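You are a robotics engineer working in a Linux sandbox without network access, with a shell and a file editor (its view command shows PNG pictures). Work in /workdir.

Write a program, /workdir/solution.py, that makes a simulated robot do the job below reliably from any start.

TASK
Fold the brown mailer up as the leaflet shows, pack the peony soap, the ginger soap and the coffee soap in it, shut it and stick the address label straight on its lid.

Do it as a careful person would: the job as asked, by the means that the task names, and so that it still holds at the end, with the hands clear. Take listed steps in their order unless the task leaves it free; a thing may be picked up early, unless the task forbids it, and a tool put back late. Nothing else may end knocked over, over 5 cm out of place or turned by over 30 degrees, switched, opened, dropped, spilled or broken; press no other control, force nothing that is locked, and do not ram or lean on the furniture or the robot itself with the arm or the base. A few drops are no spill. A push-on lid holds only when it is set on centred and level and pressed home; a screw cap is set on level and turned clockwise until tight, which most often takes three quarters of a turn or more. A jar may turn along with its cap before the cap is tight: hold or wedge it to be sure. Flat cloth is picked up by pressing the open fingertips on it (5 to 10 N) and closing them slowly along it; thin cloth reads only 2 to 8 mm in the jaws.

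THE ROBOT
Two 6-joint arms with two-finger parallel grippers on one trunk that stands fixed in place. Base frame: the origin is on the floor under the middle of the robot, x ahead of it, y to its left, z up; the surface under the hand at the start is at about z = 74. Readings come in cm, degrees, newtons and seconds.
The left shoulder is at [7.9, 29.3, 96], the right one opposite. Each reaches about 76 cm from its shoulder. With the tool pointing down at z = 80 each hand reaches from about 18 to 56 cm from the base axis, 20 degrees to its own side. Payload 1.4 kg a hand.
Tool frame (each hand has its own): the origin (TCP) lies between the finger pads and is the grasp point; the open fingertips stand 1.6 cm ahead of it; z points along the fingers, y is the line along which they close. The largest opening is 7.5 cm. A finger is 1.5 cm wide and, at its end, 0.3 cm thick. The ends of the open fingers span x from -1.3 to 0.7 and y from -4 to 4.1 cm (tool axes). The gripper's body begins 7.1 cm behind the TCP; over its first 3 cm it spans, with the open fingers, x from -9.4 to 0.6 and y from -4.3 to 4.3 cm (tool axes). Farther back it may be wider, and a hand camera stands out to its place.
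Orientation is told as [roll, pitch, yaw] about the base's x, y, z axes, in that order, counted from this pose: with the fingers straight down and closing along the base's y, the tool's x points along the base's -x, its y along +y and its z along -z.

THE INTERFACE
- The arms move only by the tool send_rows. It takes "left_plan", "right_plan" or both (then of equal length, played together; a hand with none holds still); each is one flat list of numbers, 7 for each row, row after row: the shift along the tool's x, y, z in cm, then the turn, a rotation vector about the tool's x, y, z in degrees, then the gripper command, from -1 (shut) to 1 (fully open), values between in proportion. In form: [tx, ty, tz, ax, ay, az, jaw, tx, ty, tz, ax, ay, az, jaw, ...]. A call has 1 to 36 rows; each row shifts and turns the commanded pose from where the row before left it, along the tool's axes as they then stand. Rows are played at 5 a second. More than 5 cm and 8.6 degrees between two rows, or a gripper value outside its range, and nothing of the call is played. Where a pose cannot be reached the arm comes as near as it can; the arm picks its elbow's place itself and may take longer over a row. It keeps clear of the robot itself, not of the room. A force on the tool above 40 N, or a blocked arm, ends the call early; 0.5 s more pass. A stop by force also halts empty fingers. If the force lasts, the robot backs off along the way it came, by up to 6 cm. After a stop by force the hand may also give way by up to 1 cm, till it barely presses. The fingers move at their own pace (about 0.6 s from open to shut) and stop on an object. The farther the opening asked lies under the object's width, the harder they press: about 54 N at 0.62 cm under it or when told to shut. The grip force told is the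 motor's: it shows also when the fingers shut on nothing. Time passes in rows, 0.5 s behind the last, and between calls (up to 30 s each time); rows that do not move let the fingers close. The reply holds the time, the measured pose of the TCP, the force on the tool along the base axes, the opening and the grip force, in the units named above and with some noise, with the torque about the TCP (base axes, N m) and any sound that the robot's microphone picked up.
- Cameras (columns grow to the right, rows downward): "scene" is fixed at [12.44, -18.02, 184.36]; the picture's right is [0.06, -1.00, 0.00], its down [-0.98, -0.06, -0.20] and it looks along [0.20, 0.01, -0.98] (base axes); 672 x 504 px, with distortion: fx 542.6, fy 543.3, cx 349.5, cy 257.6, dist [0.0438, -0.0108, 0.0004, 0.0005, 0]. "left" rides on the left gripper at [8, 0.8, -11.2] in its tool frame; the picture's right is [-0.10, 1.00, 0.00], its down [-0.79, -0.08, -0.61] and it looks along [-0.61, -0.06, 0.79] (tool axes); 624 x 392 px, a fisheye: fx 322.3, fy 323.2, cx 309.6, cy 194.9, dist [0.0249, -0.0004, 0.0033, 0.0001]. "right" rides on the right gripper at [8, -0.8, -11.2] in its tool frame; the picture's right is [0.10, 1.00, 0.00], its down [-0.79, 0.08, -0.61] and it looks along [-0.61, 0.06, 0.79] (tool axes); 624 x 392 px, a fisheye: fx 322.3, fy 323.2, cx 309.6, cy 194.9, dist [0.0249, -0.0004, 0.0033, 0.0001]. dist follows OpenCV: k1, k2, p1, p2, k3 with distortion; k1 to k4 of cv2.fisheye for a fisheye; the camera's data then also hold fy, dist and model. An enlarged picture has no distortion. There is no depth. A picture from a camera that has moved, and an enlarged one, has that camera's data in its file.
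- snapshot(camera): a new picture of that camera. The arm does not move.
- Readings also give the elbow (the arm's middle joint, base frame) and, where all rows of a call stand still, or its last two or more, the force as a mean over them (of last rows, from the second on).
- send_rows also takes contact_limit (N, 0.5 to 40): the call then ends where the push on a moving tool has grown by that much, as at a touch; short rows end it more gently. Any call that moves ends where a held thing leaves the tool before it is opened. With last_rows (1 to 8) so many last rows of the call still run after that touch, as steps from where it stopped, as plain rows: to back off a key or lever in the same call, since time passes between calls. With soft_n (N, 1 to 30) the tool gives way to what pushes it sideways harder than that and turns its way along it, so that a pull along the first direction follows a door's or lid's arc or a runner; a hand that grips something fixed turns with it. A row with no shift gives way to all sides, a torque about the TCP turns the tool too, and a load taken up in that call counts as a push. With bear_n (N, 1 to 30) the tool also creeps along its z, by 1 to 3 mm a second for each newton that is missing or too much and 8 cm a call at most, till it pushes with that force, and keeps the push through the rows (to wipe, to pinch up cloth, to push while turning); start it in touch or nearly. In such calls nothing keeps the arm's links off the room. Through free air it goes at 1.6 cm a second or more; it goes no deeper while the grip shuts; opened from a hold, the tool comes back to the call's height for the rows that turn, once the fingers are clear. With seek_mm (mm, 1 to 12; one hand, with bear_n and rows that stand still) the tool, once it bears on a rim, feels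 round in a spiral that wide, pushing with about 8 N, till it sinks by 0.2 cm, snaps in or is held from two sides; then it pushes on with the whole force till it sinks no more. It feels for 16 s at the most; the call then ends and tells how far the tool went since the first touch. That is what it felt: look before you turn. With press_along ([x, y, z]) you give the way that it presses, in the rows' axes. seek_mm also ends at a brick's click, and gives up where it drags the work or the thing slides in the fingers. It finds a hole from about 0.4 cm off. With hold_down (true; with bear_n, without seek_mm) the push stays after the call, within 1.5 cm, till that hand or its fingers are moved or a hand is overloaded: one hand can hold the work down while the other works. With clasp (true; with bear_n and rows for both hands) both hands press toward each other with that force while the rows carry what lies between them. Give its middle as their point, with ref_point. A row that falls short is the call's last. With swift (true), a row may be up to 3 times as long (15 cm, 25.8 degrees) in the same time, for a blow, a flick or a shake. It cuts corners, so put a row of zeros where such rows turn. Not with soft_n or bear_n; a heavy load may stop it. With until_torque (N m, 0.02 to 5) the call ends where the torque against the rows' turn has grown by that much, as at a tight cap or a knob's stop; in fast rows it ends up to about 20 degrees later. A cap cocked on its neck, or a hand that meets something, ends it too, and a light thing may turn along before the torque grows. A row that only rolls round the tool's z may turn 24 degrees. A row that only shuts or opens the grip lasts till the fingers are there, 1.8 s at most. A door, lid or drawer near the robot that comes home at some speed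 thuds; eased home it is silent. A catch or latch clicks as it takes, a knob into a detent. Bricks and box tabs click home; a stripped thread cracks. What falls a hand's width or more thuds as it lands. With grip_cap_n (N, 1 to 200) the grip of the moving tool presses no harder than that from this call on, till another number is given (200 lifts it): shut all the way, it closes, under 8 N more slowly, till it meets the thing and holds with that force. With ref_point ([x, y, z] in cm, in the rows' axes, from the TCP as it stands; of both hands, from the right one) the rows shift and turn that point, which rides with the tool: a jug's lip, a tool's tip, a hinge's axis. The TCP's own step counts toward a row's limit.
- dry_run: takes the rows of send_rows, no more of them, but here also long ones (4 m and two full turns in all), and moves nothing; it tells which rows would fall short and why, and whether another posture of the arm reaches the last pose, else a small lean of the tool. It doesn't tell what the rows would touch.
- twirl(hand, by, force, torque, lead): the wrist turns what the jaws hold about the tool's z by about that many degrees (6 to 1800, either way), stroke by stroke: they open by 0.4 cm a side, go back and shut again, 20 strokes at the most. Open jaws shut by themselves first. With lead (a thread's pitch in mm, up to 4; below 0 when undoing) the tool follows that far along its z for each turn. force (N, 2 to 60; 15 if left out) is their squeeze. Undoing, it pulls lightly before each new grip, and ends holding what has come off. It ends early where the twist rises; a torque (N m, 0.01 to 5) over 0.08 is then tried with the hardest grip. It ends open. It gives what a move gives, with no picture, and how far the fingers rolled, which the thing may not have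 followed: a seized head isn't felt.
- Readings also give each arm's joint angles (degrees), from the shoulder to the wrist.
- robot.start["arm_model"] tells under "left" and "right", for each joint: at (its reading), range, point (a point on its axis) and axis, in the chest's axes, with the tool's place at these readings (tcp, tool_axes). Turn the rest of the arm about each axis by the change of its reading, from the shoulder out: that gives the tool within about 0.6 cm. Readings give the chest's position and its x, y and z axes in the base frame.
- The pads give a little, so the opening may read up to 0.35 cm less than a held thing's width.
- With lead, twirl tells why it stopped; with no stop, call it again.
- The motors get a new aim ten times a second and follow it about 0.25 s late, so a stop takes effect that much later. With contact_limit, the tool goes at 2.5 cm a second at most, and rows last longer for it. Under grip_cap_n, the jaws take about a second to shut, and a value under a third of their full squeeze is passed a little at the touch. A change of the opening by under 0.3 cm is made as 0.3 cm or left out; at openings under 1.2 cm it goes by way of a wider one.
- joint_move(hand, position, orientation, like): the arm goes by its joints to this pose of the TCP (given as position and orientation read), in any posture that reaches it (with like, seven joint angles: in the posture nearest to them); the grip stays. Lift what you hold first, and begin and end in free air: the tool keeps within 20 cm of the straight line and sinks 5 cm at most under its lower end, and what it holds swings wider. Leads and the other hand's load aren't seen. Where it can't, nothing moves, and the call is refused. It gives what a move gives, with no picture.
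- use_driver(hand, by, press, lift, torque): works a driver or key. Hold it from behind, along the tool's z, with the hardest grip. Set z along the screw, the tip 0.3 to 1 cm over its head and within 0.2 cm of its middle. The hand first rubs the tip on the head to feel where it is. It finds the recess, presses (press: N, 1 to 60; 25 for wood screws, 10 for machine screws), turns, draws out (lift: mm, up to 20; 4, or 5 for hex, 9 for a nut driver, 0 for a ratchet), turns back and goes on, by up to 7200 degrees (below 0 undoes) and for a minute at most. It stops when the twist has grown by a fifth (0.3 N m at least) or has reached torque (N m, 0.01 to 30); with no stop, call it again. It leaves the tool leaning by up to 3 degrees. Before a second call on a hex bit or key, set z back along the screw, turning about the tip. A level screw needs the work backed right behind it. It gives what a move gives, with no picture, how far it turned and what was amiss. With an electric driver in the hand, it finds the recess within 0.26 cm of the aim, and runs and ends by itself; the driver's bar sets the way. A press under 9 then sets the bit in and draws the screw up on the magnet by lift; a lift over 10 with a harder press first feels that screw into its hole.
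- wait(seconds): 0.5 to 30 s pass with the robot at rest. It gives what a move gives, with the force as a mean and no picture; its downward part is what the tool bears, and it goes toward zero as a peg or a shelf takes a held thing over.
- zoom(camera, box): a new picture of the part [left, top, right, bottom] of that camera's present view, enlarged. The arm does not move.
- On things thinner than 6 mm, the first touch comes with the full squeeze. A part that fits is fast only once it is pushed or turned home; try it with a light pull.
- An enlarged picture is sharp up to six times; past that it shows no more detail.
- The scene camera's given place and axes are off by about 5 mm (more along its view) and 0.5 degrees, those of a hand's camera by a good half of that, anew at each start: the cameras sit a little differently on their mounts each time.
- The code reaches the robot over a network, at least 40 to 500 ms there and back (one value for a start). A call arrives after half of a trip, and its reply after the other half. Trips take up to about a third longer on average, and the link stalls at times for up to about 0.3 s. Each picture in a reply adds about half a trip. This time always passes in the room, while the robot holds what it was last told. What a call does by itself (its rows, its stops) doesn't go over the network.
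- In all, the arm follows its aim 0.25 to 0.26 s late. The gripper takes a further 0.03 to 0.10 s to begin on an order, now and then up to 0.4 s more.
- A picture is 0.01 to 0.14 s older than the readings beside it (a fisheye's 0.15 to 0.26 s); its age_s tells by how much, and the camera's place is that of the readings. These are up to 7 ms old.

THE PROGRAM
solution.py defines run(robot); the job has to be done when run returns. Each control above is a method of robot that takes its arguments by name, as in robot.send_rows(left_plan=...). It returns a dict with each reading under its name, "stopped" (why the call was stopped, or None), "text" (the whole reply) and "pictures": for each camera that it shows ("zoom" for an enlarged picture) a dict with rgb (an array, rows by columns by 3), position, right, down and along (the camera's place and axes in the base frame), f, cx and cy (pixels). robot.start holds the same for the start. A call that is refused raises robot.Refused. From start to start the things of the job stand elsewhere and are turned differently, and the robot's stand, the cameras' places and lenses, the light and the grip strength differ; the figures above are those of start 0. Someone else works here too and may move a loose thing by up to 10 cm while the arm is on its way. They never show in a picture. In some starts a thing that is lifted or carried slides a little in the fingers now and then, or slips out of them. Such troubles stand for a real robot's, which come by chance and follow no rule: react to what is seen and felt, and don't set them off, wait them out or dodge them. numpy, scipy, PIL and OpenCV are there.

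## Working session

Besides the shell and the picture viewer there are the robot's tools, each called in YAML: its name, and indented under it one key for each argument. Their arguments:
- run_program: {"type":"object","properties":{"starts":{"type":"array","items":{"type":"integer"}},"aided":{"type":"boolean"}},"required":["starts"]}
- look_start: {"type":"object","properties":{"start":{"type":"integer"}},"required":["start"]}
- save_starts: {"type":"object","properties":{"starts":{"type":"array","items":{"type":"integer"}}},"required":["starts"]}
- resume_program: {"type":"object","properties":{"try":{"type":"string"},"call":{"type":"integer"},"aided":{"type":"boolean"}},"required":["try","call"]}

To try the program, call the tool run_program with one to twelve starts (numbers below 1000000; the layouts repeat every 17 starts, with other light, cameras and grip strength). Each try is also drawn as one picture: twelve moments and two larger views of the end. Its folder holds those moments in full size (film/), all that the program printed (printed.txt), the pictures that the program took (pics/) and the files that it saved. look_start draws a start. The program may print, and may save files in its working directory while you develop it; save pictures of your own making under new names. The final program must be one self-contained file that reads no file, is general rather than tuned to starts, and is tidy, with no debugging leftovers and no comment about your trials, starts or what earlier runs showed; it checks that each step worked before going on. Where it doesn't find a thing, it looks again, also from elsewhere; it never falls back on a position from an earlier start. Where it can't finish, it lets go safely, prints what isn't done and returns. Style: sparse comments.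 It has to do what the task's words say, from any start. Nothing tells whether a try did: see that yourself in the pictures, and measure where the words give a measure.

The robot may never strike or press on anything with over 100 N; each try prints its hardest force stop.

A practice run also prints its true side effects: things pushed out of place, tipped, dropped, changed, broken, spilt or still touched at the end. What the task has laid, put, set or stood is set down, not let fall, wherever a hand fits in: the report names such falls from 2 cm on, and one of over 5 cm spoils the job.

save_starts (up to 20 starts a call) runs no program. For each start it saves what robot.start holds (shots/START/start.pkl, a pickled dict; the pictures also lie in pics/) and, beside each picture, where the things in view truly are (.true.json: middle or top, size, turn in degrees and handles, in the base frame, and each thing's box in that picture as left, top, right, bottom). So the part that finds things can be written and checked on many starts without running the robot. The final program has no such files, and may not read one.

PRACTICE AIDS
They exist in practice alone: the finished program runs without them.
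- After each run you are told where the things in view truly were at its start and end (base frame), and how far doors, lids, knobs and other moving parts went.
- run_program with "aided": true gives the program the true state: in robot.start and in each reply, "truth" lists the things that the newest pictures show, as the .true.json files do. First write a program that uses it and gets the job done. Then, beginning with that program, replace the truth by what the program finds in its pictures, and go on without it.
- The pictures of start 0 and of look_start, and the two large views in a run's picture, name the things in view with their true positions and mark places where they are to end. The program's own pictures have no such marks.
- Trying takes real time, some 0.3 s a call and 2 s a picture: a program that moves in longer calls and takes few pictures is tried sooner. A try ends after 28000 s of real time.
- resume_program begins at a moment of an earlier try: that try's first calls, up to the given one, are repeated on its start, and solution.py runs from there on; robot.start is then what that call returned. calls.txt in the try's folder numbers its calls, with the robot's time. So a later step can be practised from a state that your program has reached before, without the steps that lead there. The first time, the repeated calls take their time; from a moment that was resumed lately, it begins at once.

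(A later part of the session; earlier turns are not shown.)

```bash
cd /workdir && cat src/l_shut.py src/m_label.py src/y_main.py; cat dev.py exp/h.py exp/all.py build.sh
```

```text
UPRIGHT = {"back": 90}
SHUT = {**BOX, "lid": 90, "tuck": 90, "left wing": 90, "right wing": 90}
LID_VIEW = touch((1, 15, 18), tilted(-85, 31, -88), OPEN)


def on_wing(angle, opening, torque=0.0, force=0.0):
    """The step that has a wing of the upright lid between the fingers."""
    crease = apply(fold(UPRIGHT)["lid"], (18.4, WING_Y, CARD / 2))
    T = turn_about(crease, EZ, angle) @ touch(crease + 2.2 * EY + 0.5 * EZ, tilted(-90, 55, -90)).T
    return Step(T, opening, force * EX, apply(inv(T), crease), torque * EZ)


def astride_wing(angle, rest, away=0.0, camera_up=False):
    """The step with one finger behind the lid and the tip of the other on a wing's outer face."""
    wing = fold({**UPRIGHT, "left wing": angle})["left wing"]
    tip = apply(wing, (19.8 - 0.8 * camera_up, WING_Y + 3.4, -0.1 - away))
    opening = HALF_X + CARD / 2 + np.interp(angle, (118, 150), (1.4, -0.1)) - tip[0] - 0.12
    push = wing[:3, 2] * (0, 1, 0) * resistance("wing", angle, rest) / 3.6
    return touch(tip, tilted(90, 54, -90) if camera_up else tilted(-90, 62, -90), max(0.0, opening), 1 if camera_up else -1, push)


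TURNING = touch((1, 19, 16), tilted(0, 52, -90), 4)


def holding(job, hand, force=(0, 0, 0)):
    """The step in which a hand stays shut where it is and exerts a force."""
    return Step(job.step(hand).T, 0, force)


def fold_wing(job, hand, camera_up):
    """Turns a wing in by a pinch, then squeezes it flat on the lid, which the other hand holds."""
    job.move({hand: [backed(on_wing(0, 3.5), 5), on_wing(0, 3.5)]}, speed=10, rest=1)
    job.arms.settle(hand)
    job.arms.grip({hand: 0})
    rest = set_by(122)
    turn = [(a, resistance("wing", a, 0)) for a in sweep(0, 132, 7)]
    turn += [(a, resistance("wing", a, rest)) for a in sweep(122, rest, 8)]
    job.move({hand: [on_wing(a, 0, torque, torque / 19.5) for a, torque in turn],
              OTHER[hand]: [holding(job, OTHER[hand], (-torque / 19.5, 0, -8)) for _, torque in turn]})
    S(job, 'turned')
    free, start = on_wing(rest, 3.0), astride_wing(rest, rest, 0.8, camera_up)
    job.move({hand: [free, free, backed(free, 6)]}, speed=12)
    job.move({hand: [TURNING] * camera_up + [lifted(start, 3 * EY + 3 * EZ)]}, rest=1)
    job.move({hand: start}, speed=10, rest=1)
    job.arms.settle(hand)
    S(job, 'start', HANDS, -1)
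    arc = [astride_wing(a, rest, 0, camera_up) for a in sweep(rest, 178, 7)]
    job.move({hand: arc, OTHER[hand]: [holding(job, OTHER[hand], step.load[:3] - 8 * EZ) for step in arc]}, rest=2)
    S(job, 'swept', HANDS, -1)


def fold_wings(job):
    """Bends both wings right over, so that they stay square to the lid. The right hand goes on holding the lid, clear of the tuck flap."""
    job.travel(both(backed(on_wing(0, 3.5), 6)), height=15)
    across = lifted(astride_wing(178, 178), 1.8 * EY, 3.5)
    job.move({"right": across}, speed=10, rest=1)
    job.arms.settle("right")
    job.arms.grip({"right": 0})
    fold_wing(job, "left", False)
    job.move({"left": holding(job, "left"), "right": [holding(job, "right"), across]})
    fold_wing(job, "right", True)
    job.move({"right": holding(job, "right", -8 * EZ), "left": off_wing(False)}, speed=12)
    job.track.expect({"left wing": 102, "right wing": 172}, 2)


def off_wing(camera_up):
    clear = astride_wing(88, 92, 1.0, camera_up)
    path = [astride_wing(a, 92, 0, camera_up) for a in sweep(170, 90, 10)] + [clear, lifted(clear, 3 * EY + 2 * EZ)]
    return path + [TURNING] * camera_up + [touch((3, 14, 19), tilted(-90, 48, -90), 5)]


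def on_tuck(angle, opening, rest=None):
    """The step that has the tuck flap of the upright lid between the fingers."""
    crease = apply(fold(UPRIGHT)["lid"], (TUCK_X, 0.5, CARD / 2))
    T = turn_about(crease, -EY, angle) @ touch(crease + 1.8 * EZ, tilted(-90, 42, -90)).T
    if rest is None:
        return Step(T, opening)
    torque = resistance("tuck", angle, rest)
    return Step(T, opening, (0, 0, -4), apply(inv(T), crease), -torque * EY)


def start_tuck(job, hand):
    """Bends the tuck flap forward by a pinch, as far as the wrist goes."""
    turns = [a for a in sweep(0, 80, 2) if job.margin(hand, on_tuck(a, 0)) > 15]
    start = on_tuck(0, 5)
    job.travel({hand: lifted(start, 12 * EY + EZ)}, height=18)
    job.move({hand: start}, speed=12, rest=1)
    job.arms.settle(hand)
    job.arms.grip({hand: 0})
    job.move({hand: [on_tuck(a, 0, 0) for a in (0, *sweep(0, turns[-1], 6))]}, rest=1)
    S(job, 'turned', [hand])
    rest = set_by(turns[-1] - 4)
    free = on_tuck(rest, 3.5)
    job.move({hand: [on_tuck(a, 0, rest) for a in sweep(turns[-1], rest, 8)] + [free, free, backed(free, 7.5)]}, speed=12)
    job.track.expect({"tuck": rest, "lid": 0}, 5)


def astride_corner(lid, tuck, lean, slack=0.0, away=0.0, force=(0, 0, 0)):
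    """The step with one fingertip on the tuck flap and the other behind the lid, either side of their crease."""
    frames = fold({**UPRIGHT, "lid": lid, "tuck": tuck})
    tip = apply(frames["tuck"], (TUCK_X + 3.6, 1, -0.1 - away))
    opening = apply(inv(frames["lid"]), tip)[2] / cos(lid - lean) - 0.12 + slack
    return touch(tip, rot(EY, -lean) @ tilted(-90, 40, -90), opening, -1, force)


def on_lid(lid, lean, opening, press):
    tip = apply(fold({**UPRIGHT, "lid": lid})["lid"], (TUCK_X - 3.3, 1, 0))
    return touch(tip, rot(EY, -lean) @ tilted(-90, 40, -90), opening, 1, -press * EZ)


def behind_box(push=0.0):
    return touch((HALF_X + 0.5, 1.5, 4.5), rot(EZ, -10) @ rot(EY, 14) @ tilted(-90, 50, -90), 5, -1, -push * EX)


def take_corner(job, hand):
    """Squeezes the tuck flap in, with the other finger behind the lid. Returns whether it is bent far enough."""
    job.move({hand: lifted(astride_corner(0, 40, 5, 2.5, 1.4), 3 * EZ + 6 * EY, OPEN)}, speed=12, rest=2)
    job.glance(hand, moved=(0.8, 2.5), shapes=[{"tuck": a} for a in np.arange(10, 80, 3)])
    rest, lid, bent = job.angles["tuck"], job.angles["lid"], 116
    start = astride_corner(lid, rest, 5, 2.5, 1.4)
    job.move({hand: [lifted(start, 2 * EZ + 2 * EY), start]}, speed=10, rest=1)
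    job.arms.settle(hand)
    S(job, 'start', [hand], -1)
    for part in np.array_split(sweep(rest, bent, 5), 3):
        arc = [astride_corner(lid + t / 30, t, np.interp(t, (rest, 100), (5, -12)), np.interp(t, (95, bent), (2, 0)),
                              force=vec(-cos(min(t, 90)), 0, -sin(t)) * resistance("tuck", t, rest) / 4.2) for t in part]
        job.move({hand: arc, OTHER[hand]: [holding(job, OTHER[hand], (-step.load[0], 0, -4)) for step in arc]}, rest=1)
        S(job, f't{part[-1]:.0f}', HANDS, -1)
    job.glance(hand, shapes=[{"tuck": a} for a in np.arange(40, 135, 3)])
    return job.angles["tuck"] > 100


def lower_lid(job, hand):
    """Brings the tuck flap down inside the front wall, with the other hand behind the box, and presses the lid home."""
    def lowered(a):
        radial, ahead = vec(-sin(a + 18), 0, cos(a + 18)), vec(-cos(a + 18), 0, -sin(a + 18))
        force = np.interp(a, (4, 15), (1, 2.3)) * ahead - np.interp(a, (22, 50), (7, 6)) * radial
        return astride_corner(a, 116, max(-12, a - 34), np.interp(a, (15, 30), (0, -0.3)), force=force)

    other = OTHER[hand]
    job.move({other: off_wing(True)}, speed=14)
    S(job, 'corner', [hand], -1)
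    job.move({hand: [lowered(a) for a in sweep(6, 28, 4)]})
    job.move({other: [touch((8.5, 15, 14), tilted(-90, 50, -90), 5, -1), lifted(behind_box(), vec(2, 6, 2)), lifted(behind_box(), EX), behind_box()]}, speed=15, rest=1)
    S(job, 'stop', [other])
    for part in (sweep(28, 44, 4), sweep(48, 56, 4), sweep(60, 66, 4)):
        arc = [lowered(a) for a in part]
        job.move({hand: arc, other: [behind_box(max(0, step.load[0] - 1)) for step in arc]})
        S(job, f'low{part[-1]:.0f}', HANDS, -1)
    job.move({hand: [on_lid(70, 25, 5.4, 4), on_lid(72, 15, 6.8, 5)], other: [behind_box(), lifted(behind_box(), 1.5 * EX)]}, rest=1)
    S(job, 'opened', [hand], 1)
    job.move({other: lifted(behind_box(), vec(1, 10, 10))}, speed=15)
    press_home(job, hand, 76)


def press_home(job, hand, start, press=20):
    job.move({hand: [on_lid(a, 12, 7.2, 7) for a in sweep(start, 90, 4)] + [on_lid(92, 12, 7.2, press)]}, speed=8, rest=2)
    S(job, 'pressed', [hand], 1)
    job.move({hand: [on_lid(90, 12, 7.2, 3), lifted(on_lid(90, 12, 7.2, 0), 7 * EZ)]}, speed=10)


def sight_lid(job):
    """Measures how far down the lid is."""
    job.travel(both(LID_VIEW), height=13)
    job.track.expect({"lid": 91, "tuck": 88, "left wing": 102, "right wing": 102}, 1)
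    job.track.may_have_moved(1.5, 4)
    tucked = [{"lid": a, "tuck": np.interp(a, (TUCKED, 91), (106, 88))} for a in np.arange(91, TUCKED, -3)]
    job.look(*HANDS, shapes=tucked + [{"lid": a, "tuck": tuck} for a in np.arange(0, TUCKED, 4) for tuck in (30, 45, 60)])


class TuckIn(Task):
    """Folds the wings and the tuck flap and brings the lid down."""

    shape, trouble, tries, apart = BOX, "the lid is not tucked in", 1, 0

    def keys(self, way):
        wings = [backed(on_wing(0, 3.5), 6), on_wing(0, 0), on_wing(125, 0), astride_wing(178, 60)]
        right = [behind_box(), astride_wing(60, 60, 0.8, True), astride_wing(178, 60, 0, True)]
        tuck = [on_tuck(0, 0), on_tuck(80, 0), astride_corner(0, 39, 5), astride_corner(4, 116, -12), astride_corner(66, 116, 32)]
        return [(h, step) for h in HANDS for step in wings] + [("left", step) for step in tuck] + [("right", step) for step in right]

    def done(self, job):
        return job.angles["lid"] > TUCKED

    def attempt(self, job, way):
        oversee(job)
        fold_wings(job)
        start_tuck(job, "left")
        ckpt(job, [], 'tuck')
        if not any(take_corner(job, "left") for _ in range(3)):
            raise Failed("the tuck flap would not bend")
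        ckpt(job, [], 'corner')
        lower_lid(job, "left")
        sight_lid(job)


class PressLid(Task):
    """Presses home a lid that has stuck on its way down."""

    shape, trouble, ways = SHUT, "the lid is not shut", HANDS

    def keys(self, hand):
        return [(hand, step) for step in (lifted(on_lid(70, 12, 7.2, 0), 2 * EZ), lifted(on_lid(92, 12, 7.2, 0), -2 * EX))]

    def done(self, job):
        return job.angles["lid"] > 86

    def attempt(self, job, hand):
        job.travel({hand: lifted(on_lid(job.angles["lid"], 12, 7.2, 0), 2 * EZ), OTHER[hand]: LID_VIEW})
        press_home(job, hand, job.angles["lid"], 26 - 2 * self.tries)
        sight_lid(job)


ON_LID = pose((0, -1, 6.9))
PINCH = vec(-1.9, 2.3, 0)
LABEL_GRASPS = [("left", yaw) for yaw in range(2, 43, 5)] + [("right", yaw) for yaw in (32, 38, 45)]


def on_label(grasp, back=0.0, opening=0.0, up=0.0, aside=0.0):
    """The step that has a near corner of the label between the fingers, in the label's frame."""
    hand, yaw = grasp
    R = rot(EZ, yaw) @ tilted(0, 66, -90)
    return touch(PINCH + (0.3 * aside, aside, up) - back * unit(R[:, 2] * (1, 1, 0)), R, opening).mirrored(SIDE[hand])


def off_label(grasp):
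    return on_label(grasp, 5, 3.8, 10, 2)


def on_stuck_label(hand, x, y, opening, force=0.0):
    """The step that presses on the label; y counts toward the hand's own side."""
    return touch((x, y, 0), tilted(-90, 20, -90), opening, force=-force * EZ).mirrored(SIDE[hand])


def label_grasp(job):
    """The grasp that reaches the feeder best; the left hand is preferred, as its side of the feeder is free."""
    def merit(grasp):
        steps = [off_label(grasp), on_label(grasp, 6, 3.8, 4), on_label(grasp), on_label(grasp, 1, 0, 9)]
        reach = job.reach(grasp[0], [step.placed(job.label) for step in steps])
        return min(reach, EASY if grasp[0] == "left" else 1) - 0.03 * abs(grasp[1] - 32)

    return max(LABEL_GRASPS, key=merit)


def search_label(job):
    """Looks for the label on its feeder, from one place after another."""
    job.rest("left")
    for step in SURVEY:
        job.arms.move({"right": step.mirrored(-1)}, rest=3)
        label, fit = sight_label(job.picture("right"), LABEL_SPOTS)
        if fit > 0.33:
            job.label, job.room.feeder = label, feeder_block(label)
            return
    raise Failed("the label is neither on its feeder nor on the lid")


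def light_on(view, label):
    return np.nanmedian(view.values(view.light, apply(label, spots((-2.2, 0.8, 1), (-3.5, 3.5, 1), (0, 0, 1)))))


def take_label(job, grasp):
    """Peels the label off its feeder. Returns False where it is to be tried anew."""
    hand = grasp[0]
    job.arms.move({OTHER[hand]: touch((34, -52, 100), tilted(20, 30, 0), OPEN) if hand == "left" else REST})
    job.arms.move({hand: [off_label(grasp), on_label(grasp, 6, 3.8, 4)]}, job.label, rest=3)
    for back, up, spread in ((3.5, 1.4, vec(2, 2, 0.5, 1.5, 1.5, 8)), (3, -0.2, vec(1, 1, 0.5, 1.5, 1.5, 3))):
        view = job.picture(hand)
        T, share = fit_label(view, job.label, spread)
        S(job, f'label {grasp} {twist_between(job.label, T)} {share:.2f}', [])
        if share < 0.6:
            job.arms.move({hand: off_label(grasp)}, job.label)
            search_label(job)
            return False
        job.label = T
        job.arms.move({hand: on_label(grasp, back, 3.8, up)}, job.label, speed=7, rest=2)
        job.arms.settle(hand)
    job.arms.move({hand: on_label(grasp, 0, 3.8, -0.2)}, job.label, speed=6, rest=1)
    job.arms.grip({hand: 0})
    S(job, 'pinched', [hand])
    job.arms.move({hand: [on_label(grasp, back, 0, up) for back, up in ((0, 1), (0.3, 2.5), (1, 5))]}, job.label, speed=4)
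    job.arms.move({hand: on_label(grasp, 1, 0, 9)}, job.label, speed=8, rest=2)
    darker = light_on(view, job.label) - light_on(job.picture(hand), job.label)
    S(job, f'darker {darker:.2f}', [])
    return not darker < 0.5


def view_lid(job, hand):
    job.arms.move({hand: lifted(on_stuck_label(hand, 1, 9, OPEN), 9 * EZ)}, job.place @ ON_LID, rest=2)
    job.track.may_have_moved(0.3, 1)
    job.look(hand)
    return job.views[0]


def turn_in_fingers(job, grasp, view):
    """How far the drooping label has turned in the fingers."""
    hand, yaw = grasp
    flat = job.arms[hand].at @ inv(on_label(grasp).T)
    guesses = [Step(turn_about(PINCH, rot(EZ, yaw) @ EX, 31) @ turn_about(PINCH, EZ, turn)) for turn in (0, -14, 14, -28, 28)]
    fits = [fit_label(view, flat @ guess.mirrored(SIDE[hand]).T, vec(1, 1, 1, 5, 5, 8)) for guess in guesses]
    label, share = max(fits, key=lambda fit: fit[1])
    R = (inv(flat) @ label)[:3, :3]
    turn = atan2(R[1, 0] - R[0, 1], R[0, 0] + R[1, 1])
    S(job, f'in fingers {turn:.1f} {share:.2f} {truth_of(tru(job)).get("address label")}', [])
    return turn if share > 0.55 else 0.0


def stick_label(job, grasp):
    """Lays the label on the lid, far end first, and holds it down while the finger under it comes out."""
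    hand, other = grasp[0], OTHER[grasp[0]]
    job.arms.move({hand: on_label(grasp, -1, 0, 9)}, job.place @ ON_LID, speed=15)
    turn = turn_in_fingers(job, grasp, view_lid(job, other))
    ckpt(job, [], 'held')
    lid = job.place @ ON_LID
    frame = lid @ turn_about(np.zeros(3), EZ, -turn)
    arc = [on_label(grasp, -0.8 * (8.3 - np.sqrt(8.3 ** 2 - min(up, 4.3) ** 2)), 0, up) for up in (5.5, 4, 2.5, 1.5, 0.7)]
    job.arms.move({hand: arc[0]}, frame, speed=8, rest=1)
    job.arms.settle(hand)
    job.arms.move({hand: arc}, frame, speed=3, rest=2)
    press = on_stuck_label(other, 0.3, 2.5, 3.2, 6)
    job.arms.move({other: [lifted(press, 3 * EZ), lifted(press, 0.7 * EZ)]}, lid, speed=8, rest=1)
    job.arms.move({other: [lifted(press, 0), press]}, lid, rest=2)
    job.arms.move({hand: [on_label(grasp, back, 1.4, 1.3) for back in (0, 0, 0, 4)]}, frame, speed=3, rest=1)
    job.arms.move({hand: [on_label(grasp, 7, 1.4, 6), on_label(grasp, 8, OPEN, 12, 8)]}, frame, speed=14)
    dabs = [lifted(press, EZ)]
    for y in (3.4, 0.8, -1.4, -3.4):
        dab = on_stuck_label(other, 0, y, 3.8, 6)
        dabs += [lifted(dab, 1.3 * EZ), lifted(dab, 0), dab, dab, lifted(dab, 0), lifted(dab, 1.3 * EZ)]
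    job.arms.move({other: dabs + [lifted(dabs[-1], 4 * EZ)]}, lid, speed=6)


class Label(Task):
    shape, trouble = SHUT, "the label is not on the lid"

    def keys(self, grasp):
        hand, other = grasp[0], OTHER[grasp[0]]
        keys = [(hand, on_label(grasp, 0, 0, up)) for up in (1.5, 9)] + [(other, on_stuck_label(other, 0, y, 3.8)) for y in (-3.4, 3.4)]
        return [(h, step.placed(ON_LID).mirrored(SIDE[h])) for h, step in keys] + list(both(beside_box(2)).items())

    def way(self, job, spot):
        return label_grasp(job)

    def ease(self, job, where):
        grasp = label_grasp(job)
        self.ways = [grasp]
        steps = on_label(grasp, 0, 3), on_label(grasp, 3, 3, 1.4)
        hand = np.vstack([apply(job.label @ step.T, hand_points(grasp[0], 3)) for step in steps])
        seen_from_box = np.array([apply(inv(T), hand) for T in on_table(*where.T)])
        return np.minimum(super().ease(job, where), 8 * box_blocks(np.eye(4))[0].distance(seen_from_box).min(axis=1) + 2)

    def done(self, job):
        return job.labelled

    def attempt(self, job, grasp):
        if take_label(job, grasp):
            stick_label(job, grasp)
            label, share = fit_label(view_lid(job, OTHER[grasp[0]]), job.place @ ON_LID, vec(2, 2, 0.1, 0.5, 0.5, 8))
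            S(job, f'stuck {spot_of(inv(job.place) @ label)} {share:.2f}', [])
            job.labelled = share > 0.4
            if job.labelled and abs(heading(inv(job.place) @ label)) > 5:
                print("The label is not straight.")


def all_tasks():
    tasks = [pry_front()] + [pry(side) for side in HANDS for pry in (pry_back_ear, pry_side)] + [stand_front()]
    tasks += [TurnInFrontEar(side) for side in HANDS] + [stand_back_ear(side) for side in HANDS]
    return tasks + [FirstSide(), SecondSide()] + [Pack(kind) for kind in SOAPS] + [TuckIn(), PressLid(), Label()]


def free_hands(job):
    """Sets down a soap that is held, lets go of everything and lifts the hands clear."""
    arms = job.arms
    for hand in HANDS:
        arms.anchor(hand)
    if arms["left"].step.opening == 0 and holds_soap(job):
        T = arms["left"].at
        arms.move({"left": shifted(T, (TABLE + 1.5 - T[2, 3]) * EZ)}, speed=5, contact_limit=10)
    loose = {h: Step(arms[h].at, min(OPEN, arms[h].width + 2)) for h in HANDS}
    arms.move({h: [step] * 3 + [lifted(step, EZ * max(2, TABLE + 16 - step.T[2, 3]))] for h, step in loose.items()},
              speed=8, grip_cap_n=200)
    arms.move({h: Step(shifted(arms[h].goal, SIDE[h] * 6 * EY), OPEN) for h in HANDS})


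def search_mailer(job):
    """Looks for the mailer from high up, from one place after another."""
    views = []
    for step in SURVEY[1:]:
        job.arms.move({h: lifted(step, 6 * EZ).mirrored(SIDE[h]) for h in HANDS}, rest=3)
        views += [job.picture(h) for h in HANDS]
        spot, score = find_mailer(views, job.angles)
        if score > 0.4 and abs(wrap(spot[2] - heading(job.place))) < 60:
            job.track.place = on_table(*spot)
            job.track.may_have_moved(1.5, 4)
            job.track.fit(views)
            return
    raise Failed("the mailer was not found")


def work(job, tasks):
    """Tries the first task that isn't done, till none is left."""
    while todo := [task for task in tasks if not task.done(job)]:
        task = todo[0]
        if task.tries == 0:
            raise Failed(task.trouble)
        task.tries -= 1
        try:
            make_room(job, todo)
            if not job.calibrated:
                calibrate(job)
                ckpt(job, tasks, 'calibrated')
            way = task.way(job, spot_of(job.place))
            S(job, f'* {task.trouble} way {[w is way for w in task.ways].index(True)} ease {task.ease(job, spot_of(job.place)[None]).max():.0f} at {spot_of(job.place)}', [])
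            task.tried += (way,)
            task.attempt(job, way)
        except (Lost, job.robot.Refused):
            S(job, '!! ' + __import__("traceback").format_exc(), [])
            free_hands(job)
            search_mailer(job)
        ckpt(job, tasks, task)


def run(robot):
    job, tasks = Job(robot), all_tasks()
    try:
        survey(job)
        work(job, tasks)
        job.rest(*HANDS)
        print("The mailer is folded, packed, shut and labelled.")
    except (Failed, robot.Refused) as trouble:
        print(f"Not finished: {trouble}.")
        for task in tasks:
            if not task.done(job):
                print("Not done:", task.trouble)
        free_hands(job)
# development helpers (not part of the final program)
import pickle, time as _time, json as _json, os as _os
np.set_printoptions(precision=2, suppress=True, linewidth=200)
LONG={'left front ear':'left front ear','right front ear':'right front ear','left back ear':'left back ear','right back ear':'right back ear','left outer wall':'left outer','right outer wall':'right outer','left wall top':'left top','right wall top':'right top','left inner wall':'left inner','right inner wall':'right inner','front wall':'front','back wall':'back','lid':'lid','tuck flap':'tuck','left lid wing':'left wing','right lid wing':'right wing'}
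def short(n): return ''.join(w[0] for w in n.split()) if ' ' in n else n[0].upper()
def truth_of(reply): return {t['name']:t for t in reply.get('truth',[]) or []}
def true_angles(reply): return {LONG[n[13:]]:t['now'] for n,t in truth_of(reply).items() if n[13:] in LONG and 'now' in t}
def true_box(reply):
    t=truth_of(reply).get('brown mailer')
    if not t: return None
    B=on_table(*t['centre'][:2],t['yaw']+90)
    ax=[np.cross(t2['axis'],EZ) if n[13:]=='front wall' else None for n,t2 in truth_of(reply).items() if n[13:]=='front wall']
    return B
def fmt_angles(a): return ' '.join(f'{short(k)}{v:.0f}' for k,v in sorted(a.items()) if abs(v)>=.5)
def notes_of(r): return ' '.join('|'+l[:170] for l in r.get('text','').split('\n') if l.strip() and not l.startswith(('time','left_','right_','chest','left joints','right joints','stops so far')))
def overlay(view,path=None,arms=None):
    im=np.ascontiguousarray(view.camera.rgb.copy())
    if view.hidden is not None:
        cs,_=cv2.findContours(view.hidden,cv2.RETR_LIST,cv2.CHAIN_APPROX_NONE);cv2.drawContours(im,cs,-1,(255,0,255),1)
    im=cv2.resize(im,None,fx=2,fy=2,interpolation=cv2.INTER_CUBIC)
    for uv,n,d,w in zip(*getattr(view,'last',[])):
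        c=(0,255,0) if w>.2 and abs(d)<1.5 else (255,0,0)
        cv2.circle(im,tuple(np.int32((uv*2+.5)*8)),12,c,-1,cv2.LINE_AA,3)
    if path: cv2.imwrite(path,im[...,::-1])
    return im
class _P(pickle.Pickler):
    def persistent_id(s,o): return o.__name__ if isinstance(o,type) and globals().get(o.__name__) is o and o.__name__!='Rotation' else None
class _U(pickle.Unpickler):
    def persistent_load(s,n): return globals()[n]
def dump(o,p):
    with open(p,'wb') as f: _P(f).dump(o)
def load(p): return _U(open(p,'rb')).load()

import builtins as _b
_LOGF=[None]
def print(*a,flush=False,show=False,**k):
    if _LOGF[0] is None: _LOGF[0]=open('log.txt','w')
    _b.print(*a,file=_LOGF[0],flush=True,**k)
    if show: _b.print(*a,**k)

class Counted:
    def __init__(s,r,n=0): s.r=r;s.n=n;s.start=r.start;s.Refused=r.Refused;s.truth=r.start.get('truth');s.known={}
    def __getattr__(s,k):
        def f(**kw):
            s.n+=1;rep=getattr(s.r,k)(**kw)
            if 'truth' in rep: s.truth=rep['truth']
            return rep
        return f
def tru(J): return {'truth':J.robot.truth}
def ckpt(J,tasks,task):
    r=J.robot;J.robot=J.arms.robot=None;J.arms.reply={k:v for k,v in J.arms.reply.items() if k!='pictures'};J.ncalls=r.n
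    views=J.__dict__.pop('views',None)
    dump((J.__dict__,[(t.tries,t.mapped) for t in tasks]),f'ck_{r.n}.pkl');J.robot=J.arms.robot=r;J.views=views
    np.save(f'ck_{r.n}.npy',key_of(J.arms.reply))
    print(f'== call {r.n} t{J.arms.reply["time"]:.0f}',task if isinstance(task,str) else ('ok' if task.done(J) else 'NOT DONE'),flush=True)
def key_of(r): return np.r_[r['time']/30,r['left_joint angles'],r['right_joint angles']]
def begin(robot):
    import glob
    tasks=all_tasks()
    if robot.start['time']<1: return Job(Counted(robot)),tasks,False
    name=min(sorted(glob.glob('/workdir/runs/*/ck_*.npy'))[::-1],key=lambda f:norm(np.load(f)-key_of(robot.start)).round(1))
    print('resumed from',name,norm(np.load(name)-key_of(robot.start)),show=True)
    J=Job.__new__(Job);d,tt=load(name[:-3]+'pkl');J.__dict__.update(d)
    J.robot=J.arms.robot=Counted(robot,J.ncalls)
    return J,tasks,name.split('runs/')[1][:-4]
def S(J,tag,hands=HANDS,finger=0):
    out=[tag]
    for h in hands:
        A=J.arms[h];s=SIDE[h];T=J.at(h);G=Step(inv(J.place)@A.goal).mirrored(s).T
        tip=vec(.3,finger*(A.width/2+.12),1.6);tg=vec(.3,finger*(A.step.opening/2+.12),1.6)
        out.append(f"{h[0]}{apply(T,tip).round(1)} e{(apply(T,tg)-apply(G,tg)).round(1)}{twist_between(G,T)[3:].round()} x{(J.place[:3,:3].T@A.exerted(tip*(1,s,1))*(1,s,1)).round()} w{A.width:.1f}"+(f" g{J.arms.reply[h+'_gripper_force']:.0f}" if J.arms.reply.get(h+'_gripper_force',0)>2 else ''))
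    t=truth_of(tru(J)).get('brown mailer')
    if t:
        D=inv(J.place)@on_table(*t['centre'][:2],t['yaw']+90)
        out.append(f"M{D[:2,3].round(1)} {heading(D):.0f}"+(f" tilt{t['tilt']} z{t['centre'][2]}" if t['tilt'] or t['centre'][2]>74.25 else ''))
    print(re.sub(r'\s+',' ',' '.join(out)),fmt_angles({k:v for k,v in true_angles(tru(J)).items() if abs(v-SHOWN.get(k,0))>1.5}),notes_of(J.arms.reply),flush=True)
    SHOWN.update({k:v for k,v in true_angles(tru(J)).items() if abs(v-SHOWN.get(k,0))>1.5})
SHOWN={}
_look=Job.look
RAW={}
_view=View.__init__
def grab(s,source,picture,arms): RAW[source]=picture;_view(s,source,picture,arms)
View.__init__=grab
_fit=Tracker.fit
def logged_fit(T,views,shapes=()):
    r=T.arms.robot;T.arms.robot=None;T.arms.reply={k:v for k,v in T.arms.reply.items() if k!='pictures'}
    if len(views)<3: dump(dict(track=T,raw={v.source:RAW[v.source] for v in views},truth=r.truth,shapes=shapes),f'look_{r.n:03d}.pkl')
    T.arms.robot=r
    found=_fit(T,views,shapes);ta=true_angles({'truth':r.truth});B=true_box({'truth':r.truth})
    print(f'  look{r.n}','%.2f'%found,spot_of(T.place).round(1),'' if B is None else (spot_of(B)-spot_of(T.place)).round(1),' '.join(f'{short(k)}{T.angles[k]:.0f}/{v:.0f}' for k,v in ta.items() if abs(v-T.angles[k])>2.5),flush=True)
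    return found
Tracker.fit=logged_fit
def cheat(J,sigma=1.5):
    J.track.expect(true_angles(tru(J)),sigma)
_corr=Arm.correct
VERB=[0]
def corr(s):
    if VERB[0]: print('   settle',s.name[0],'%.2f'%s.miss(),s.kin.solve(s.reading_for(s.goal,0.))[0]-(s.q-s.PLAY*s.push()),s.way)
    _corr(s)
Arm.correct=corr
LOG=[]
_note=Arms.note
def note(s,reply):
    _note(s,reply)
    LOG.append({h:dict(aim=s[h].aim,read=s[h].read,goal=s[h].goal,way=s[h].way,f=reply[h+'_wrist_force'],t=reply[h+'_torque'],q=reply[h+'_joint angles'],w=s[h].width) for h in HANDS})
    LOG[-1]['text']=notes_of(reply)
    if reply.get('stopped') or 'as far as' in reply['text']: print('  !!',s.robot.n,notes_of(reply),flush=True)
Arms.note=note
def allang(J,tag,srcs=('scene','left','right')):
    a={}
    for s in srcs:
        J.robot.snapshot(camera=s);a.update(true_angles(tru(J)))
    print('   ',tag,' '.join(f'{short(k)}{v:.1f}' for k,v in sorted(a.items())),flush=True)
def tab(J,hand):
    a=true_angles(tru(J));k=[hand+x for x in(' outer',' top',' inner')]
    if all(x in a for x in k):
        p=apply(fold({'left'+x[len(hand):]:a[x] for x in k})['left inner'],(0,INNER_END,CARD/2));print('      tab %.2f %.2f'%(p[1],p[2]),[a[x] for x in k],flush=True)

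def snap(J,name,*cams):
    for c in cams or ('scene','left','right'):
        cv2.imwrite(f'{name}_{c}.png',J.robot.snapshot(camera=c)['pictures'][c]['rgb'][...,::-1])
def variant():
    import fcntl
    with open('/workdir/variant.txt','r+') as f:
        fcntl.flock(f,fcntl.LOCK_EX);k=int(f.read());f.seek(0);f.write(str(k+1));f.truncate()
    return k
import traceback
def run(robot):
    job,tasks,resumed=begin(robot)
    try:
        if not resumed:
            survey(job)
            print('found',spot_of(job.place),{k:v.round(1) for k,v in job.soaps.items()},spot_of(job.label),job.room.front,job.room.left)
            ckpt(job,tasks,'survey')
        work(job,tasks)
        job.rest(*HANDS)
        print('ALL DONE',show=True)
    except Exception:
        print(traceback.format_exc());print(traceback.format_exc().strip().split('\n')[-1],show=True)
    pickle.dump(LOG,open('log.pkl','wb'))
#!/bin/bash
# build.sh exp/file.py [resume checkpoint] : sources + dev helpers + experiment -> solution.py
cd /workdir; cat src/[a-y]_*.py dev.py exp/h.py $1 > solution.py; python3 -m py_compile solution.py
if [ -n "$2" ]; then echo $2 > resume.txt; else rm -f resume.txt; fi
```

```bash
cd /workdir && ls runs | tail -8 && cut -c1-230 runs/094*/log.txt | tail -40; cat src/j_soap.py
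```

```text
091_start14
091_start9
092_start14
093_start13
093_start14
093_start15
093_start16
094_start15
wall l[ 2.1 10.5 2.6] e[-0.3 -0.1 -0. ][-0. 0. -0.] x[ 3. 0. -4.] w0.9 g56 M[0.5 0.3] 0  
  look247 0.70 [41.8 19.9 -0.3] [0.5 0.3 0.3] rfe95/92 F90/88
seek 0.54 0.54 M[0.5 0.3] 0  
arc r[1.6 8. 8.9] e[-0.3 -0.9 0.8][-2. -0. -1.] x[ 2. -3. -3.] w4.4 M[0.6 0.4] 0 rbe90 ri51 ro90 rt12 
roll r[2.2 6.3 4.1] e[-0.1 -0.5 -0.2][-1. 0. -1.] x[-1. -0. -1.] w4.4 M[0.6 0.5] 1 ri124 
  !! 253 |stopped in row 5 (right hand): the held thing left the tool; the commanded pose is now the measured one
roll r[2.3 9.2 2.1] e[-0.1 -0.6 0.1][-1. -0. -1.] x[ 1. 0. -5.] w1.3 g2 M[0.6 0.5] 1 rfe90 rt51 
felt r[2.3 9.6 2.1] e[-0.1 -0.5 0.4][-0. -0. -1.] x[ 2. -0. -6.] w0.8 g55 M[0.6 0.5] 1 rt57 
base 6 r[ 2.5 10.2 2.2] e[ 0.1 -0.1 0.5][-0. -0. -0.] x[ 0. -0. -4.] w0.9 g3 M[ 0.9 -0.1] 0 ri119 rt60 
      tab 10.12 0.87 [90.4, 60.0, 119.4]
base 14 r[ 2.3 10.3 1.8] e[-0.2 -0.1 0.1][ 0. 0. -0.] x[ 1. 0. -10.] w0.9 g2 M[ 0.9 -0.1] 0  
      tab 10.14 0.86 [90.4, 60.7, 118.9]
none 6 r[ 2.6 10.2 2.2] e[0.1 0.1 0.5][ 1. -0. 0.] x[ 1. -1. -3.] w0.9 g4 M[ 0.9 -0.1] 0 ri112 rt68 
      tab 10.14 0.78 [90.3, 67.8, 112.1]
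none 14 r[ 2.3 10.2 1.7] e[-0.1 0.2 0. ][ 1. -0. 0.] x[ 1. -0. -11.] w0.9 g4 M[ 0.9 -0.1] 0 ri105 rt75 
      tab 10.15 0.70 [89.8, 75.4, 104.8]
f4 6 r[ 2.4 10.2 1.8] e[-0. 0.4 0.1][ 1. -0. 0.] x[ 1. 4. -6.] w1.2 M[ 0.9 -0.1] 0 ri100 rt80 
      tab 10.04 0.65 [89.6, 79.8, 99.5]
f4 14 r[ 2.3 10.5 1.6] e[-0.1 0.5 -0.1][ 1. -0. 0.] x[ 2. 4. -12.] w1.0 g5 M[ 0.9 -0.1] 0  |heard: click, click
      tab 10.14 0.62 [90.3, 81.2, 99.1]
  !! 265 |stopped in row 5 (right hand): the arm was blocked; the commanded pose is now the measured one
ramp 16 r[ 2.6 10.2 2. ] e[-0. -0.2 0.2][-0. -0. -0.] x[ 0. 0. -0.] w1.0 M[ 1. -0.1] 0 rt82 
      tab 10.14 0.62 [89.8, 81.6, 98.7]
Traceback (most recent call last):
  File "solution.py", line 2874, in run
    try: work(job,tasks)
         ~~~~^^^^^^^^^^^
  File "solution.py", line 2707, in work
    task.attempt(job, way)
    ~~~~~~~~~~~~^^^^^^^^^^
  File "solution.py", line 2287, in attempt
    close_side(job, "right")
    ~~~~~~~~~~^^^^^^^^^^^^^^
  File "solution.py", line 2231, in close_side
    lock_side(job, hand)
    ~~~~~~~~~^^^^^^^^^^^
  File "solution.py", line 2871, in lock_side
    raise Failed('end')
<run_path>.Failed: end



SLOTS = {"peony": 5.0, "ginger": 0.0, "coffee": -5.0}
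PACKING = [(0, 30), (0.8, 36), (-1.2, 22), (-1.8, 17), (1.5, 42)]
MOVING = [(0, 15), (0, 28), (0, 4), (0, 41), (0, -8), (-2.4, 48)]
SKEWS = [(0, 0)] + [(a * roll, b * yaw) for roll, yaw in ((10, 14), (13, 22)) for a in (1, -1) for b in (1, -1)]
GATE = vec(-1, 28, 9)
TUCKED = 60


def on_soap(grasp, opening=6.8, up=0.0, back=0.0):
    """The step that has a soap's width between the fingers, in the soap's own frame."""
    offset, lean, turn, roll, yaw = grasp
    R = rot(EZ, turn + yaw) @ rot(EX, roll) @ tilted(0, lean, 0)
    return backed(touch((offset * cos(turn), 0, max(0.75, 0.4 + 3.4 * sin(abs(roll))) + up), R, opening), back)


def soap_ease(job, kind, grasp, where, box):
    """How much there is to spare in taking or leaving a soap at each of some spots, with the open box at a place or None."""
    blocks = [soap_block(spot) for other, spot in job.soaps.items() if other != kind]
    keys = [("left", step) for step in (on_soap(grasp), on_soap(grasp, 6.8, 2.5, 4), on_soap(grasp, 5, 8))]
    return job.ease(keys, where, blocks + ([] if box is None else box_blocks(box)))


def standing_box(job):
    return job.place if job.locked else None


def best_grasp(job, kind, grasps, box):
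    """The plainest of some grasps that goes well for a soap where it lies, and how well. Those that missed count less."""
    eases = [soap_ease(job, kind, grasp, job.soaps[kind][None], box)[0] - 0.3 * abs(grasp[3]) - 3 * job.misses.count((kind, grasp))
             for grasp in grasps]
    return grasps[np.argmax(eases)], max(eases)


def packing_grasps():
    return [(offset, lean, turn, 0, 0) for offset, lean in PACKING for turn in (0, 180)]


def round_the_lid(job, step):
    """The way between the gate beside the box and a step over the table, for a hand that must pass the upright lid."""
    high = lifted(step, EZ * max(0, 10.5 - step.T[2, 3]))
    return [lifted(high, EY * max(0, GATE[1] - high.T[1, 3])), high]


def go_left(job, step):
    """Takes the left hand to a step given in the base frame."""
    goal = job.local("left", step)
    if job.locked:
        here = Step(job.at("left"), OPEN)
        near = norm(here.T[:2, 3] - goal.T[:2, 3]) < 6 and gap(here.T, goal.T)[1] < 30
        job.move({"left": ([] if near else round_the_lid(job, here)[::-1] + round_the_lid(job, goal)) + [goal]}, rest=3)
    else:
        job.travel({"left": goal}, 7.5)


def search_soap(job, kind):
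    """Looks for a soap all over the table. Returns whether it was found."""
    job.soaps.pop(kind, None)
    job.rest("right")
    for step in SURVEY[1:] + SURVEY[:1]:
        go_left(job, lifted(step, EY * max(0, 28 - job.local("left", step).T[1, 3]) * bool(job.locked)))
        sight_soaps(job, [job.picture("left")], [other for other in SOAPS if other not in job.packed])
        if kind in job.soaps:
            return True
    return False


def take_soap(job, kind, grasp):
    """Picks a soap up. Returns False if it is to be tried anew."""
    spot = job.soaps[kind]
    go_left(job, on_soap(grasp, OPEN, 2.5, 5).placed(on_table(*spot)))
    view = job.picture("left")
    found = find_soaps(view, view.without(job.place, job.angles), spots_round(spot, 13.2, 1.2, 90, 15))
    if kind not in found:
        job.misses.append((kind, grasp))
        if not search_soap(job, kind):
            raise Failed(f"the {kind} soap was not found")
        return False
    change = found[kind][1] - spot
    change[2] = wrap(change[2], 180)
    job.soaps[kind] = spot = spot + change
    S(job, f'{kind} {grasp} {change} {found[kind][0]:.2f}', [])
    if norm(change[:2]) > 2.5 or abs(change[2]) > 15:
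        return False
    frame = on_table(*spot)
    job.arms.move({"left": on_soap(grasp, up=2.2)}, frame, speed=10, rest=1)
    job.arms.settle("left")
    job.arms.move({"left": [on_soap(grasp, up=z) for z in (1.4, 0.8, 0.4, 0.15, 0)]}, frame, rest=1)
    job.arms.grip({"left": 0}, grip_cap_n=30)
    S(job, 'soap', ['left'])
    if holds_soap(job):
        return True
    job.misses.append((kind, grasp))
    job.arms.move({"left": [on_soap(grasp, OPEN)] * 3 + [on_soap(grasp, OPEN, 6)]}, frame, speed=10, grip_cap_n=200)
    return False


def holds_soap(job):
    return 3.9 < job.arms["left"].width < 5.9


def footprint(shape):
    return np.vstack([edge_points(shape), edge_points(shape, -3)[::2]])


def storage(job, kind, grasp, busy, interim):
    """The best spot to lay a soap at, away from busy points and, unless it is an interim one, easy to pack from; and how good it is."""
    room = job.room
    where = spots((room.front + 4, 75 if interim else 66, 2), (14, room.left - 3, 2), (-60, 60, 15)) + (0, 0, grasp[2])
    rim = laid_at(where, np.vstack([*border(SOAP, 0, 1), EZ]))
    taken = np.vstack([busy, apply(job.place, footprint(job.angles))])
    spare = np.min([spatial.KDTree(taken[:, :2]).query(rim[..., :2])[0].min(axis=1) - 1, room.inset(rim).min(axis=1) + 0.5,
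                    room.clearance(rim, [soap_block(spot) for other, spot in job.soaps.items() if other != kind])], axis=0)
    where, spare = where[spare >= min(0.3, spare.max())], spare[spare >= min(0.3, spare.max())]
    score = np.minimum(5 * spare, soap_ease(job, kind, grasp, where, standing_box(job)))
    if not interim:
        score = np.minimum(score, np.max([soap_ease(job, kind, g, where, job.packing) for g in packing_grasps()], axis=0))
    best = np.argmax(score - 0.06 * norm(where[:, :2] - job.soaps[kind][:2]) - 0.02 * np.abs(wrap(where[:, 2], 180)))
    return where[best], score[best]


def aside(job, kind, choices, enough=2.5):
    """A grasp and a spot for laying a soap aside, by the first choice of storage that is good enough, or None."""
    options = [best_grasp(job, kind, [(*hold, turn, *skew) for skew in SKEWS for turn in (0, 180)], standing_box(job)) for hold in MOVING]
    options.sort(key=lambda option: -option[1])
    least = np.clip(options[0][1], 1 if job.locked else -8, 6)
    for choice, grasp in itertools.product(choices, [grasp for grasp, ease in options if ease >= least]):
        spot, score = storage(job, kind, grasp, *choice)
        if score > enough:
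            return grasp, spot


def move_soap(job, kind, choices, enough=2.5):
    """Lays a soap aside. Returns whether there is a place for it."""
    found = aside(job, kind, choices, enough)
    if not found:
        return False
    grasp, spot = found
    job.rest("right")
    if not take_soap(job, kind, grasp):
        return True
    up = 8.5 if max(job.angles.values()) > 8 else 3
    job.arms.move({"left": [on_soap(grasp, 0, up).placed(on_table(*s)) for s in (job.soaps[kind], spot)]}, speed=14, rest=1)
    job.arms.move({"left": [on_soap(grasp, 0, z) for z in (1.2, 0.6, 0.2, -0.1, -0.3)]}, on_table(*spot), speed=9, rest=1)
    kept = holds_soap(job)
    S(job, f'laid {spot}', ['left'])
    job.arms.move({"left": [on_soap(grasp)] * 3 + [on_soap(grasp, up=6)]}, on_table(*spot), speed=12, grip_cap_n=200)
    job.soaps[kind] = spot
    job.shifts.append(kind)
    if not kept and not search_soap(job, kind):
        raise Failed(f"the {kind} soap slipped and was not found")
    return True


def give_way(job, kind, busy):
    """Moves another soap off a place where this one can be laid. Returns whether that helps."""
    for other in [other for other in job.soaps if other != kind and job.shifts.count(other) < 3]:
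        lying = job.soaps.pop(other)
        found = aside(job, kind, [(busy, True)])
        job.soaps[other] = lying
        if found:
            needed = laid_at(found[1], np.vstack([*border(SOAP, 0, 1), apply(on_soap(found[0]).T, hand_points("left", 6.8))]))
            if move_soap(job, other, [(np.vstack([busy, needed[needed[:, 2] < TABLE + SOAP[2] + 1]]), True)]):
                return True
    return False


def busy_points(job, tasks, places, route):
    """Low points of the mailer and the hands in the work to come."""
    points = [laid_at(route, edge_points(job.angles)[::2]).reshape(-1, 3)]
    if job.locked:
        points.append(laid_at(route, apply(astride_side(2, 3).T, hand_points("left", 3))).reshape(-1, 3))
    for task, spot in zip(tasks, places):
        points.append(laid_at(spot, footprint(task.shape)))
        for hand, step in task.keys(task.way(job, spot)):
            points.append(laid_at(spot, apply(step.mirrored(SIDE[hand]).T, hand_points(hand, step.opening))))
    points = np.vstack(points)
    return points[points[:, 2] < TABLE + SOAP[2] + 1]


def make_room(job, tasks):
    """Moves soaps and the mailer till the first of the tasks can be done."""
    stuck = set()
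    for _ in range(20):
        places, moving = plan(job, tasks, stuck)
        route = route_to(job, places[0]) if moving else places[:1]
        now, ahead = (busy_points(job, tasks[:n], places, route) for n in (1, len(tasks)))
        flat = max(job.angles.values()) < 8
        job.packing = on_table(*next((spot for spot, task in zip(places, tasks) if task.soap), places[0]))
        S(job, f'plan {np.unique(places, axis=0).round(1).tolist() if moving else ""} {stuck or ""}', [])
        for kind in sorted(job.soaps.keys() - stuck, key=lambda kind: -job.soaps[kind][0]):
            near, later = (soap_block(job.soaps[kind]).distance(busy).min(initial=9) for busy in (now, ahead))
            due = flat or tasks[0].soap == kind and not moving
            awkward = due and best_grasp(job, kind, packing_grasps(), job.packing)[1] < (2 if kind in job.shifts else 4)
            if near < 1.0:
                choices = [(ahead, False), (now, False), (now, True)]
                if job.shifts.count(kind) >= 5 or not (move_soap(job, kind, choices) or give_way(job, kind, now)):
                    stuck.add(kind)
                break
            if job.shifts.count(kind) < (2 if flat else 5) and (awkward or flat and later < 0.5):
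                if move_soap(job, kind, [(ahead, False)], 6 if flat and later >= 0.5 else 2.5):
                    break
        else:
            if not moving:
                return
            (clasp_box if job.angles["lid"] > TUCKED else carry_box if job.locked else slide_blank)(job, route)
    raise Failed("no room could be made for the work")


def slot_filled(job, view, kind):
    """Whether a picture shows a soap's paper band, paler than the card, at its place in the box."""
    rgb = cv2.GaussianBlur(view.camera.rgb.astype(np.float32), (0, 0), 1.5) + 15
    band = spots((-0.7, 2.3, 0.3), (-1.8, 1.8, 0.3), (2.3, 2.3, 1)) + SLOTS[kind] * EY
    wall = spots((HALF_X, HALF_X, 1), (-8, 8, 1), (3, 6, 1))
    band, wall = (view.values(np.log(rgb[..., 0] / rgb[..., 2]), apply(job.place, points)) for points in (band, wall))
    return np.mean(band < np.nanmedian(wall) - 0.25) > 0.3


def in_slot(kind, grasp, opening=0.0, up=0.0, aside=0.0):
    """The step that has a soap at its place in the box; the outer ones go in tilted, to keep the finger off the wall."""
    y = SLOTS[kind]
    tilt = 10 * np.sign(y)
    frame = pose((0.8, y - aside * (y <= 0), CARD + SOAP[1] / 2 * sin(abs(tilt)) + up), rot(EX, tilt))
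    return on_soap((*grasp[:2], 0, 0, 0), opening).placed(frame)


def set_in(job, kind, grasp):
    """Lowers the held soap beside its neighbour and closes the gap, so that the wings will pass the row."""
    for aside in (0.8, 1.5):
        job.move({"left": [in_slot(kind, grasp, 0, up, aside) for up in (5, 2.6)]}, speed=8, rest=1)
        job.arms.settle("left")
        way = ((1.6, aside), (0.9, aside), (0.5, aside), (0.3, 0.3), (0, 0), (-0.3, 0))
        job.move({"left": [in_slot(kind, grasp, 0, *point) for point in way]}, speed=5, rest=1)
        S(job, 'slot', ['left'])
        if job.at("left")[2, 3] < in_slot(kind, grasp, up=0.6).T[2, 3] or not holds_soap(job):
            break


BOX = {"front": 90, "back": 90, **{h + part: 90 for h in HANDS for part in (" outer", " top", " inner", " front ear", " back ear")}}


class Pack(Task):
    shape, tries = BOX, 7

    def __init__(self, kind):
        self.soap, self.trouble = kind, f"the {kind} soap is not packed"

    def keys(self, way):
        return [("left", in_slot(self.soap, grasp, 5.3, up)) for grasp in PACKING[:3] for up in (0, 8)]

    def done(self, job):
        return self.soap in job.packed

    def attempt(self, job, way):
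        kind = self.soap
        job.travel({"right": lifted(OVERSEE, 5 * EY)})
        grasps = [g for g in packing_grasps() if job.margin("left", [in_slot(kind, g, 0, up) for up in (0, 8)]) > 3]
        grasp = best_grasp(job, kind, grasps or packing_grasps(), job.place)[0]
        if not take_soap(job, kind, grasp):
            return
        over = in_slot(kind, grasp, 0, 8.1, 0.8)
        gate = lifted(in_slot("ginger", grasp), GATE - EZ)
        job.move({"left": round_the_lid(job, Step(job.at("left"), 0))[::-1] + [gate, over]}, speed=16, rest=2)
        job.track.may_have_moved(0.3, 1)
        job.look("right")
        if holds_soap(job):
            set_in(job, kind, grasp)
        kept = holds_soap(job)
        free = lifted(job.step("left"), -0.25 * (SLOTS[kind] <= 0) * EY, 5.3)
        job.move({"left": [free] * 3 + [lifted(free, 2.2 * EZ), lifted(over, EZ, 5.3)]}, speed=10, grip_cap_n=200)
        job.travel({"left": touch((-2, 2, 11), tilted(0, 26, 0), OPEN)})
        job.look("left")
        S(job, f'filled {slot_filled(job, job.views[0], kind)}', [])
        if slot_filled(job, job.views[0], kind) or not search_soap(job, kind) and kept:
            job.packed.append(kind)
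            job.soaps.pop(kind, None)
        elif kind not in job.soaps:
            raise Failed(f"the {kind} soap slipped and was not found")
```

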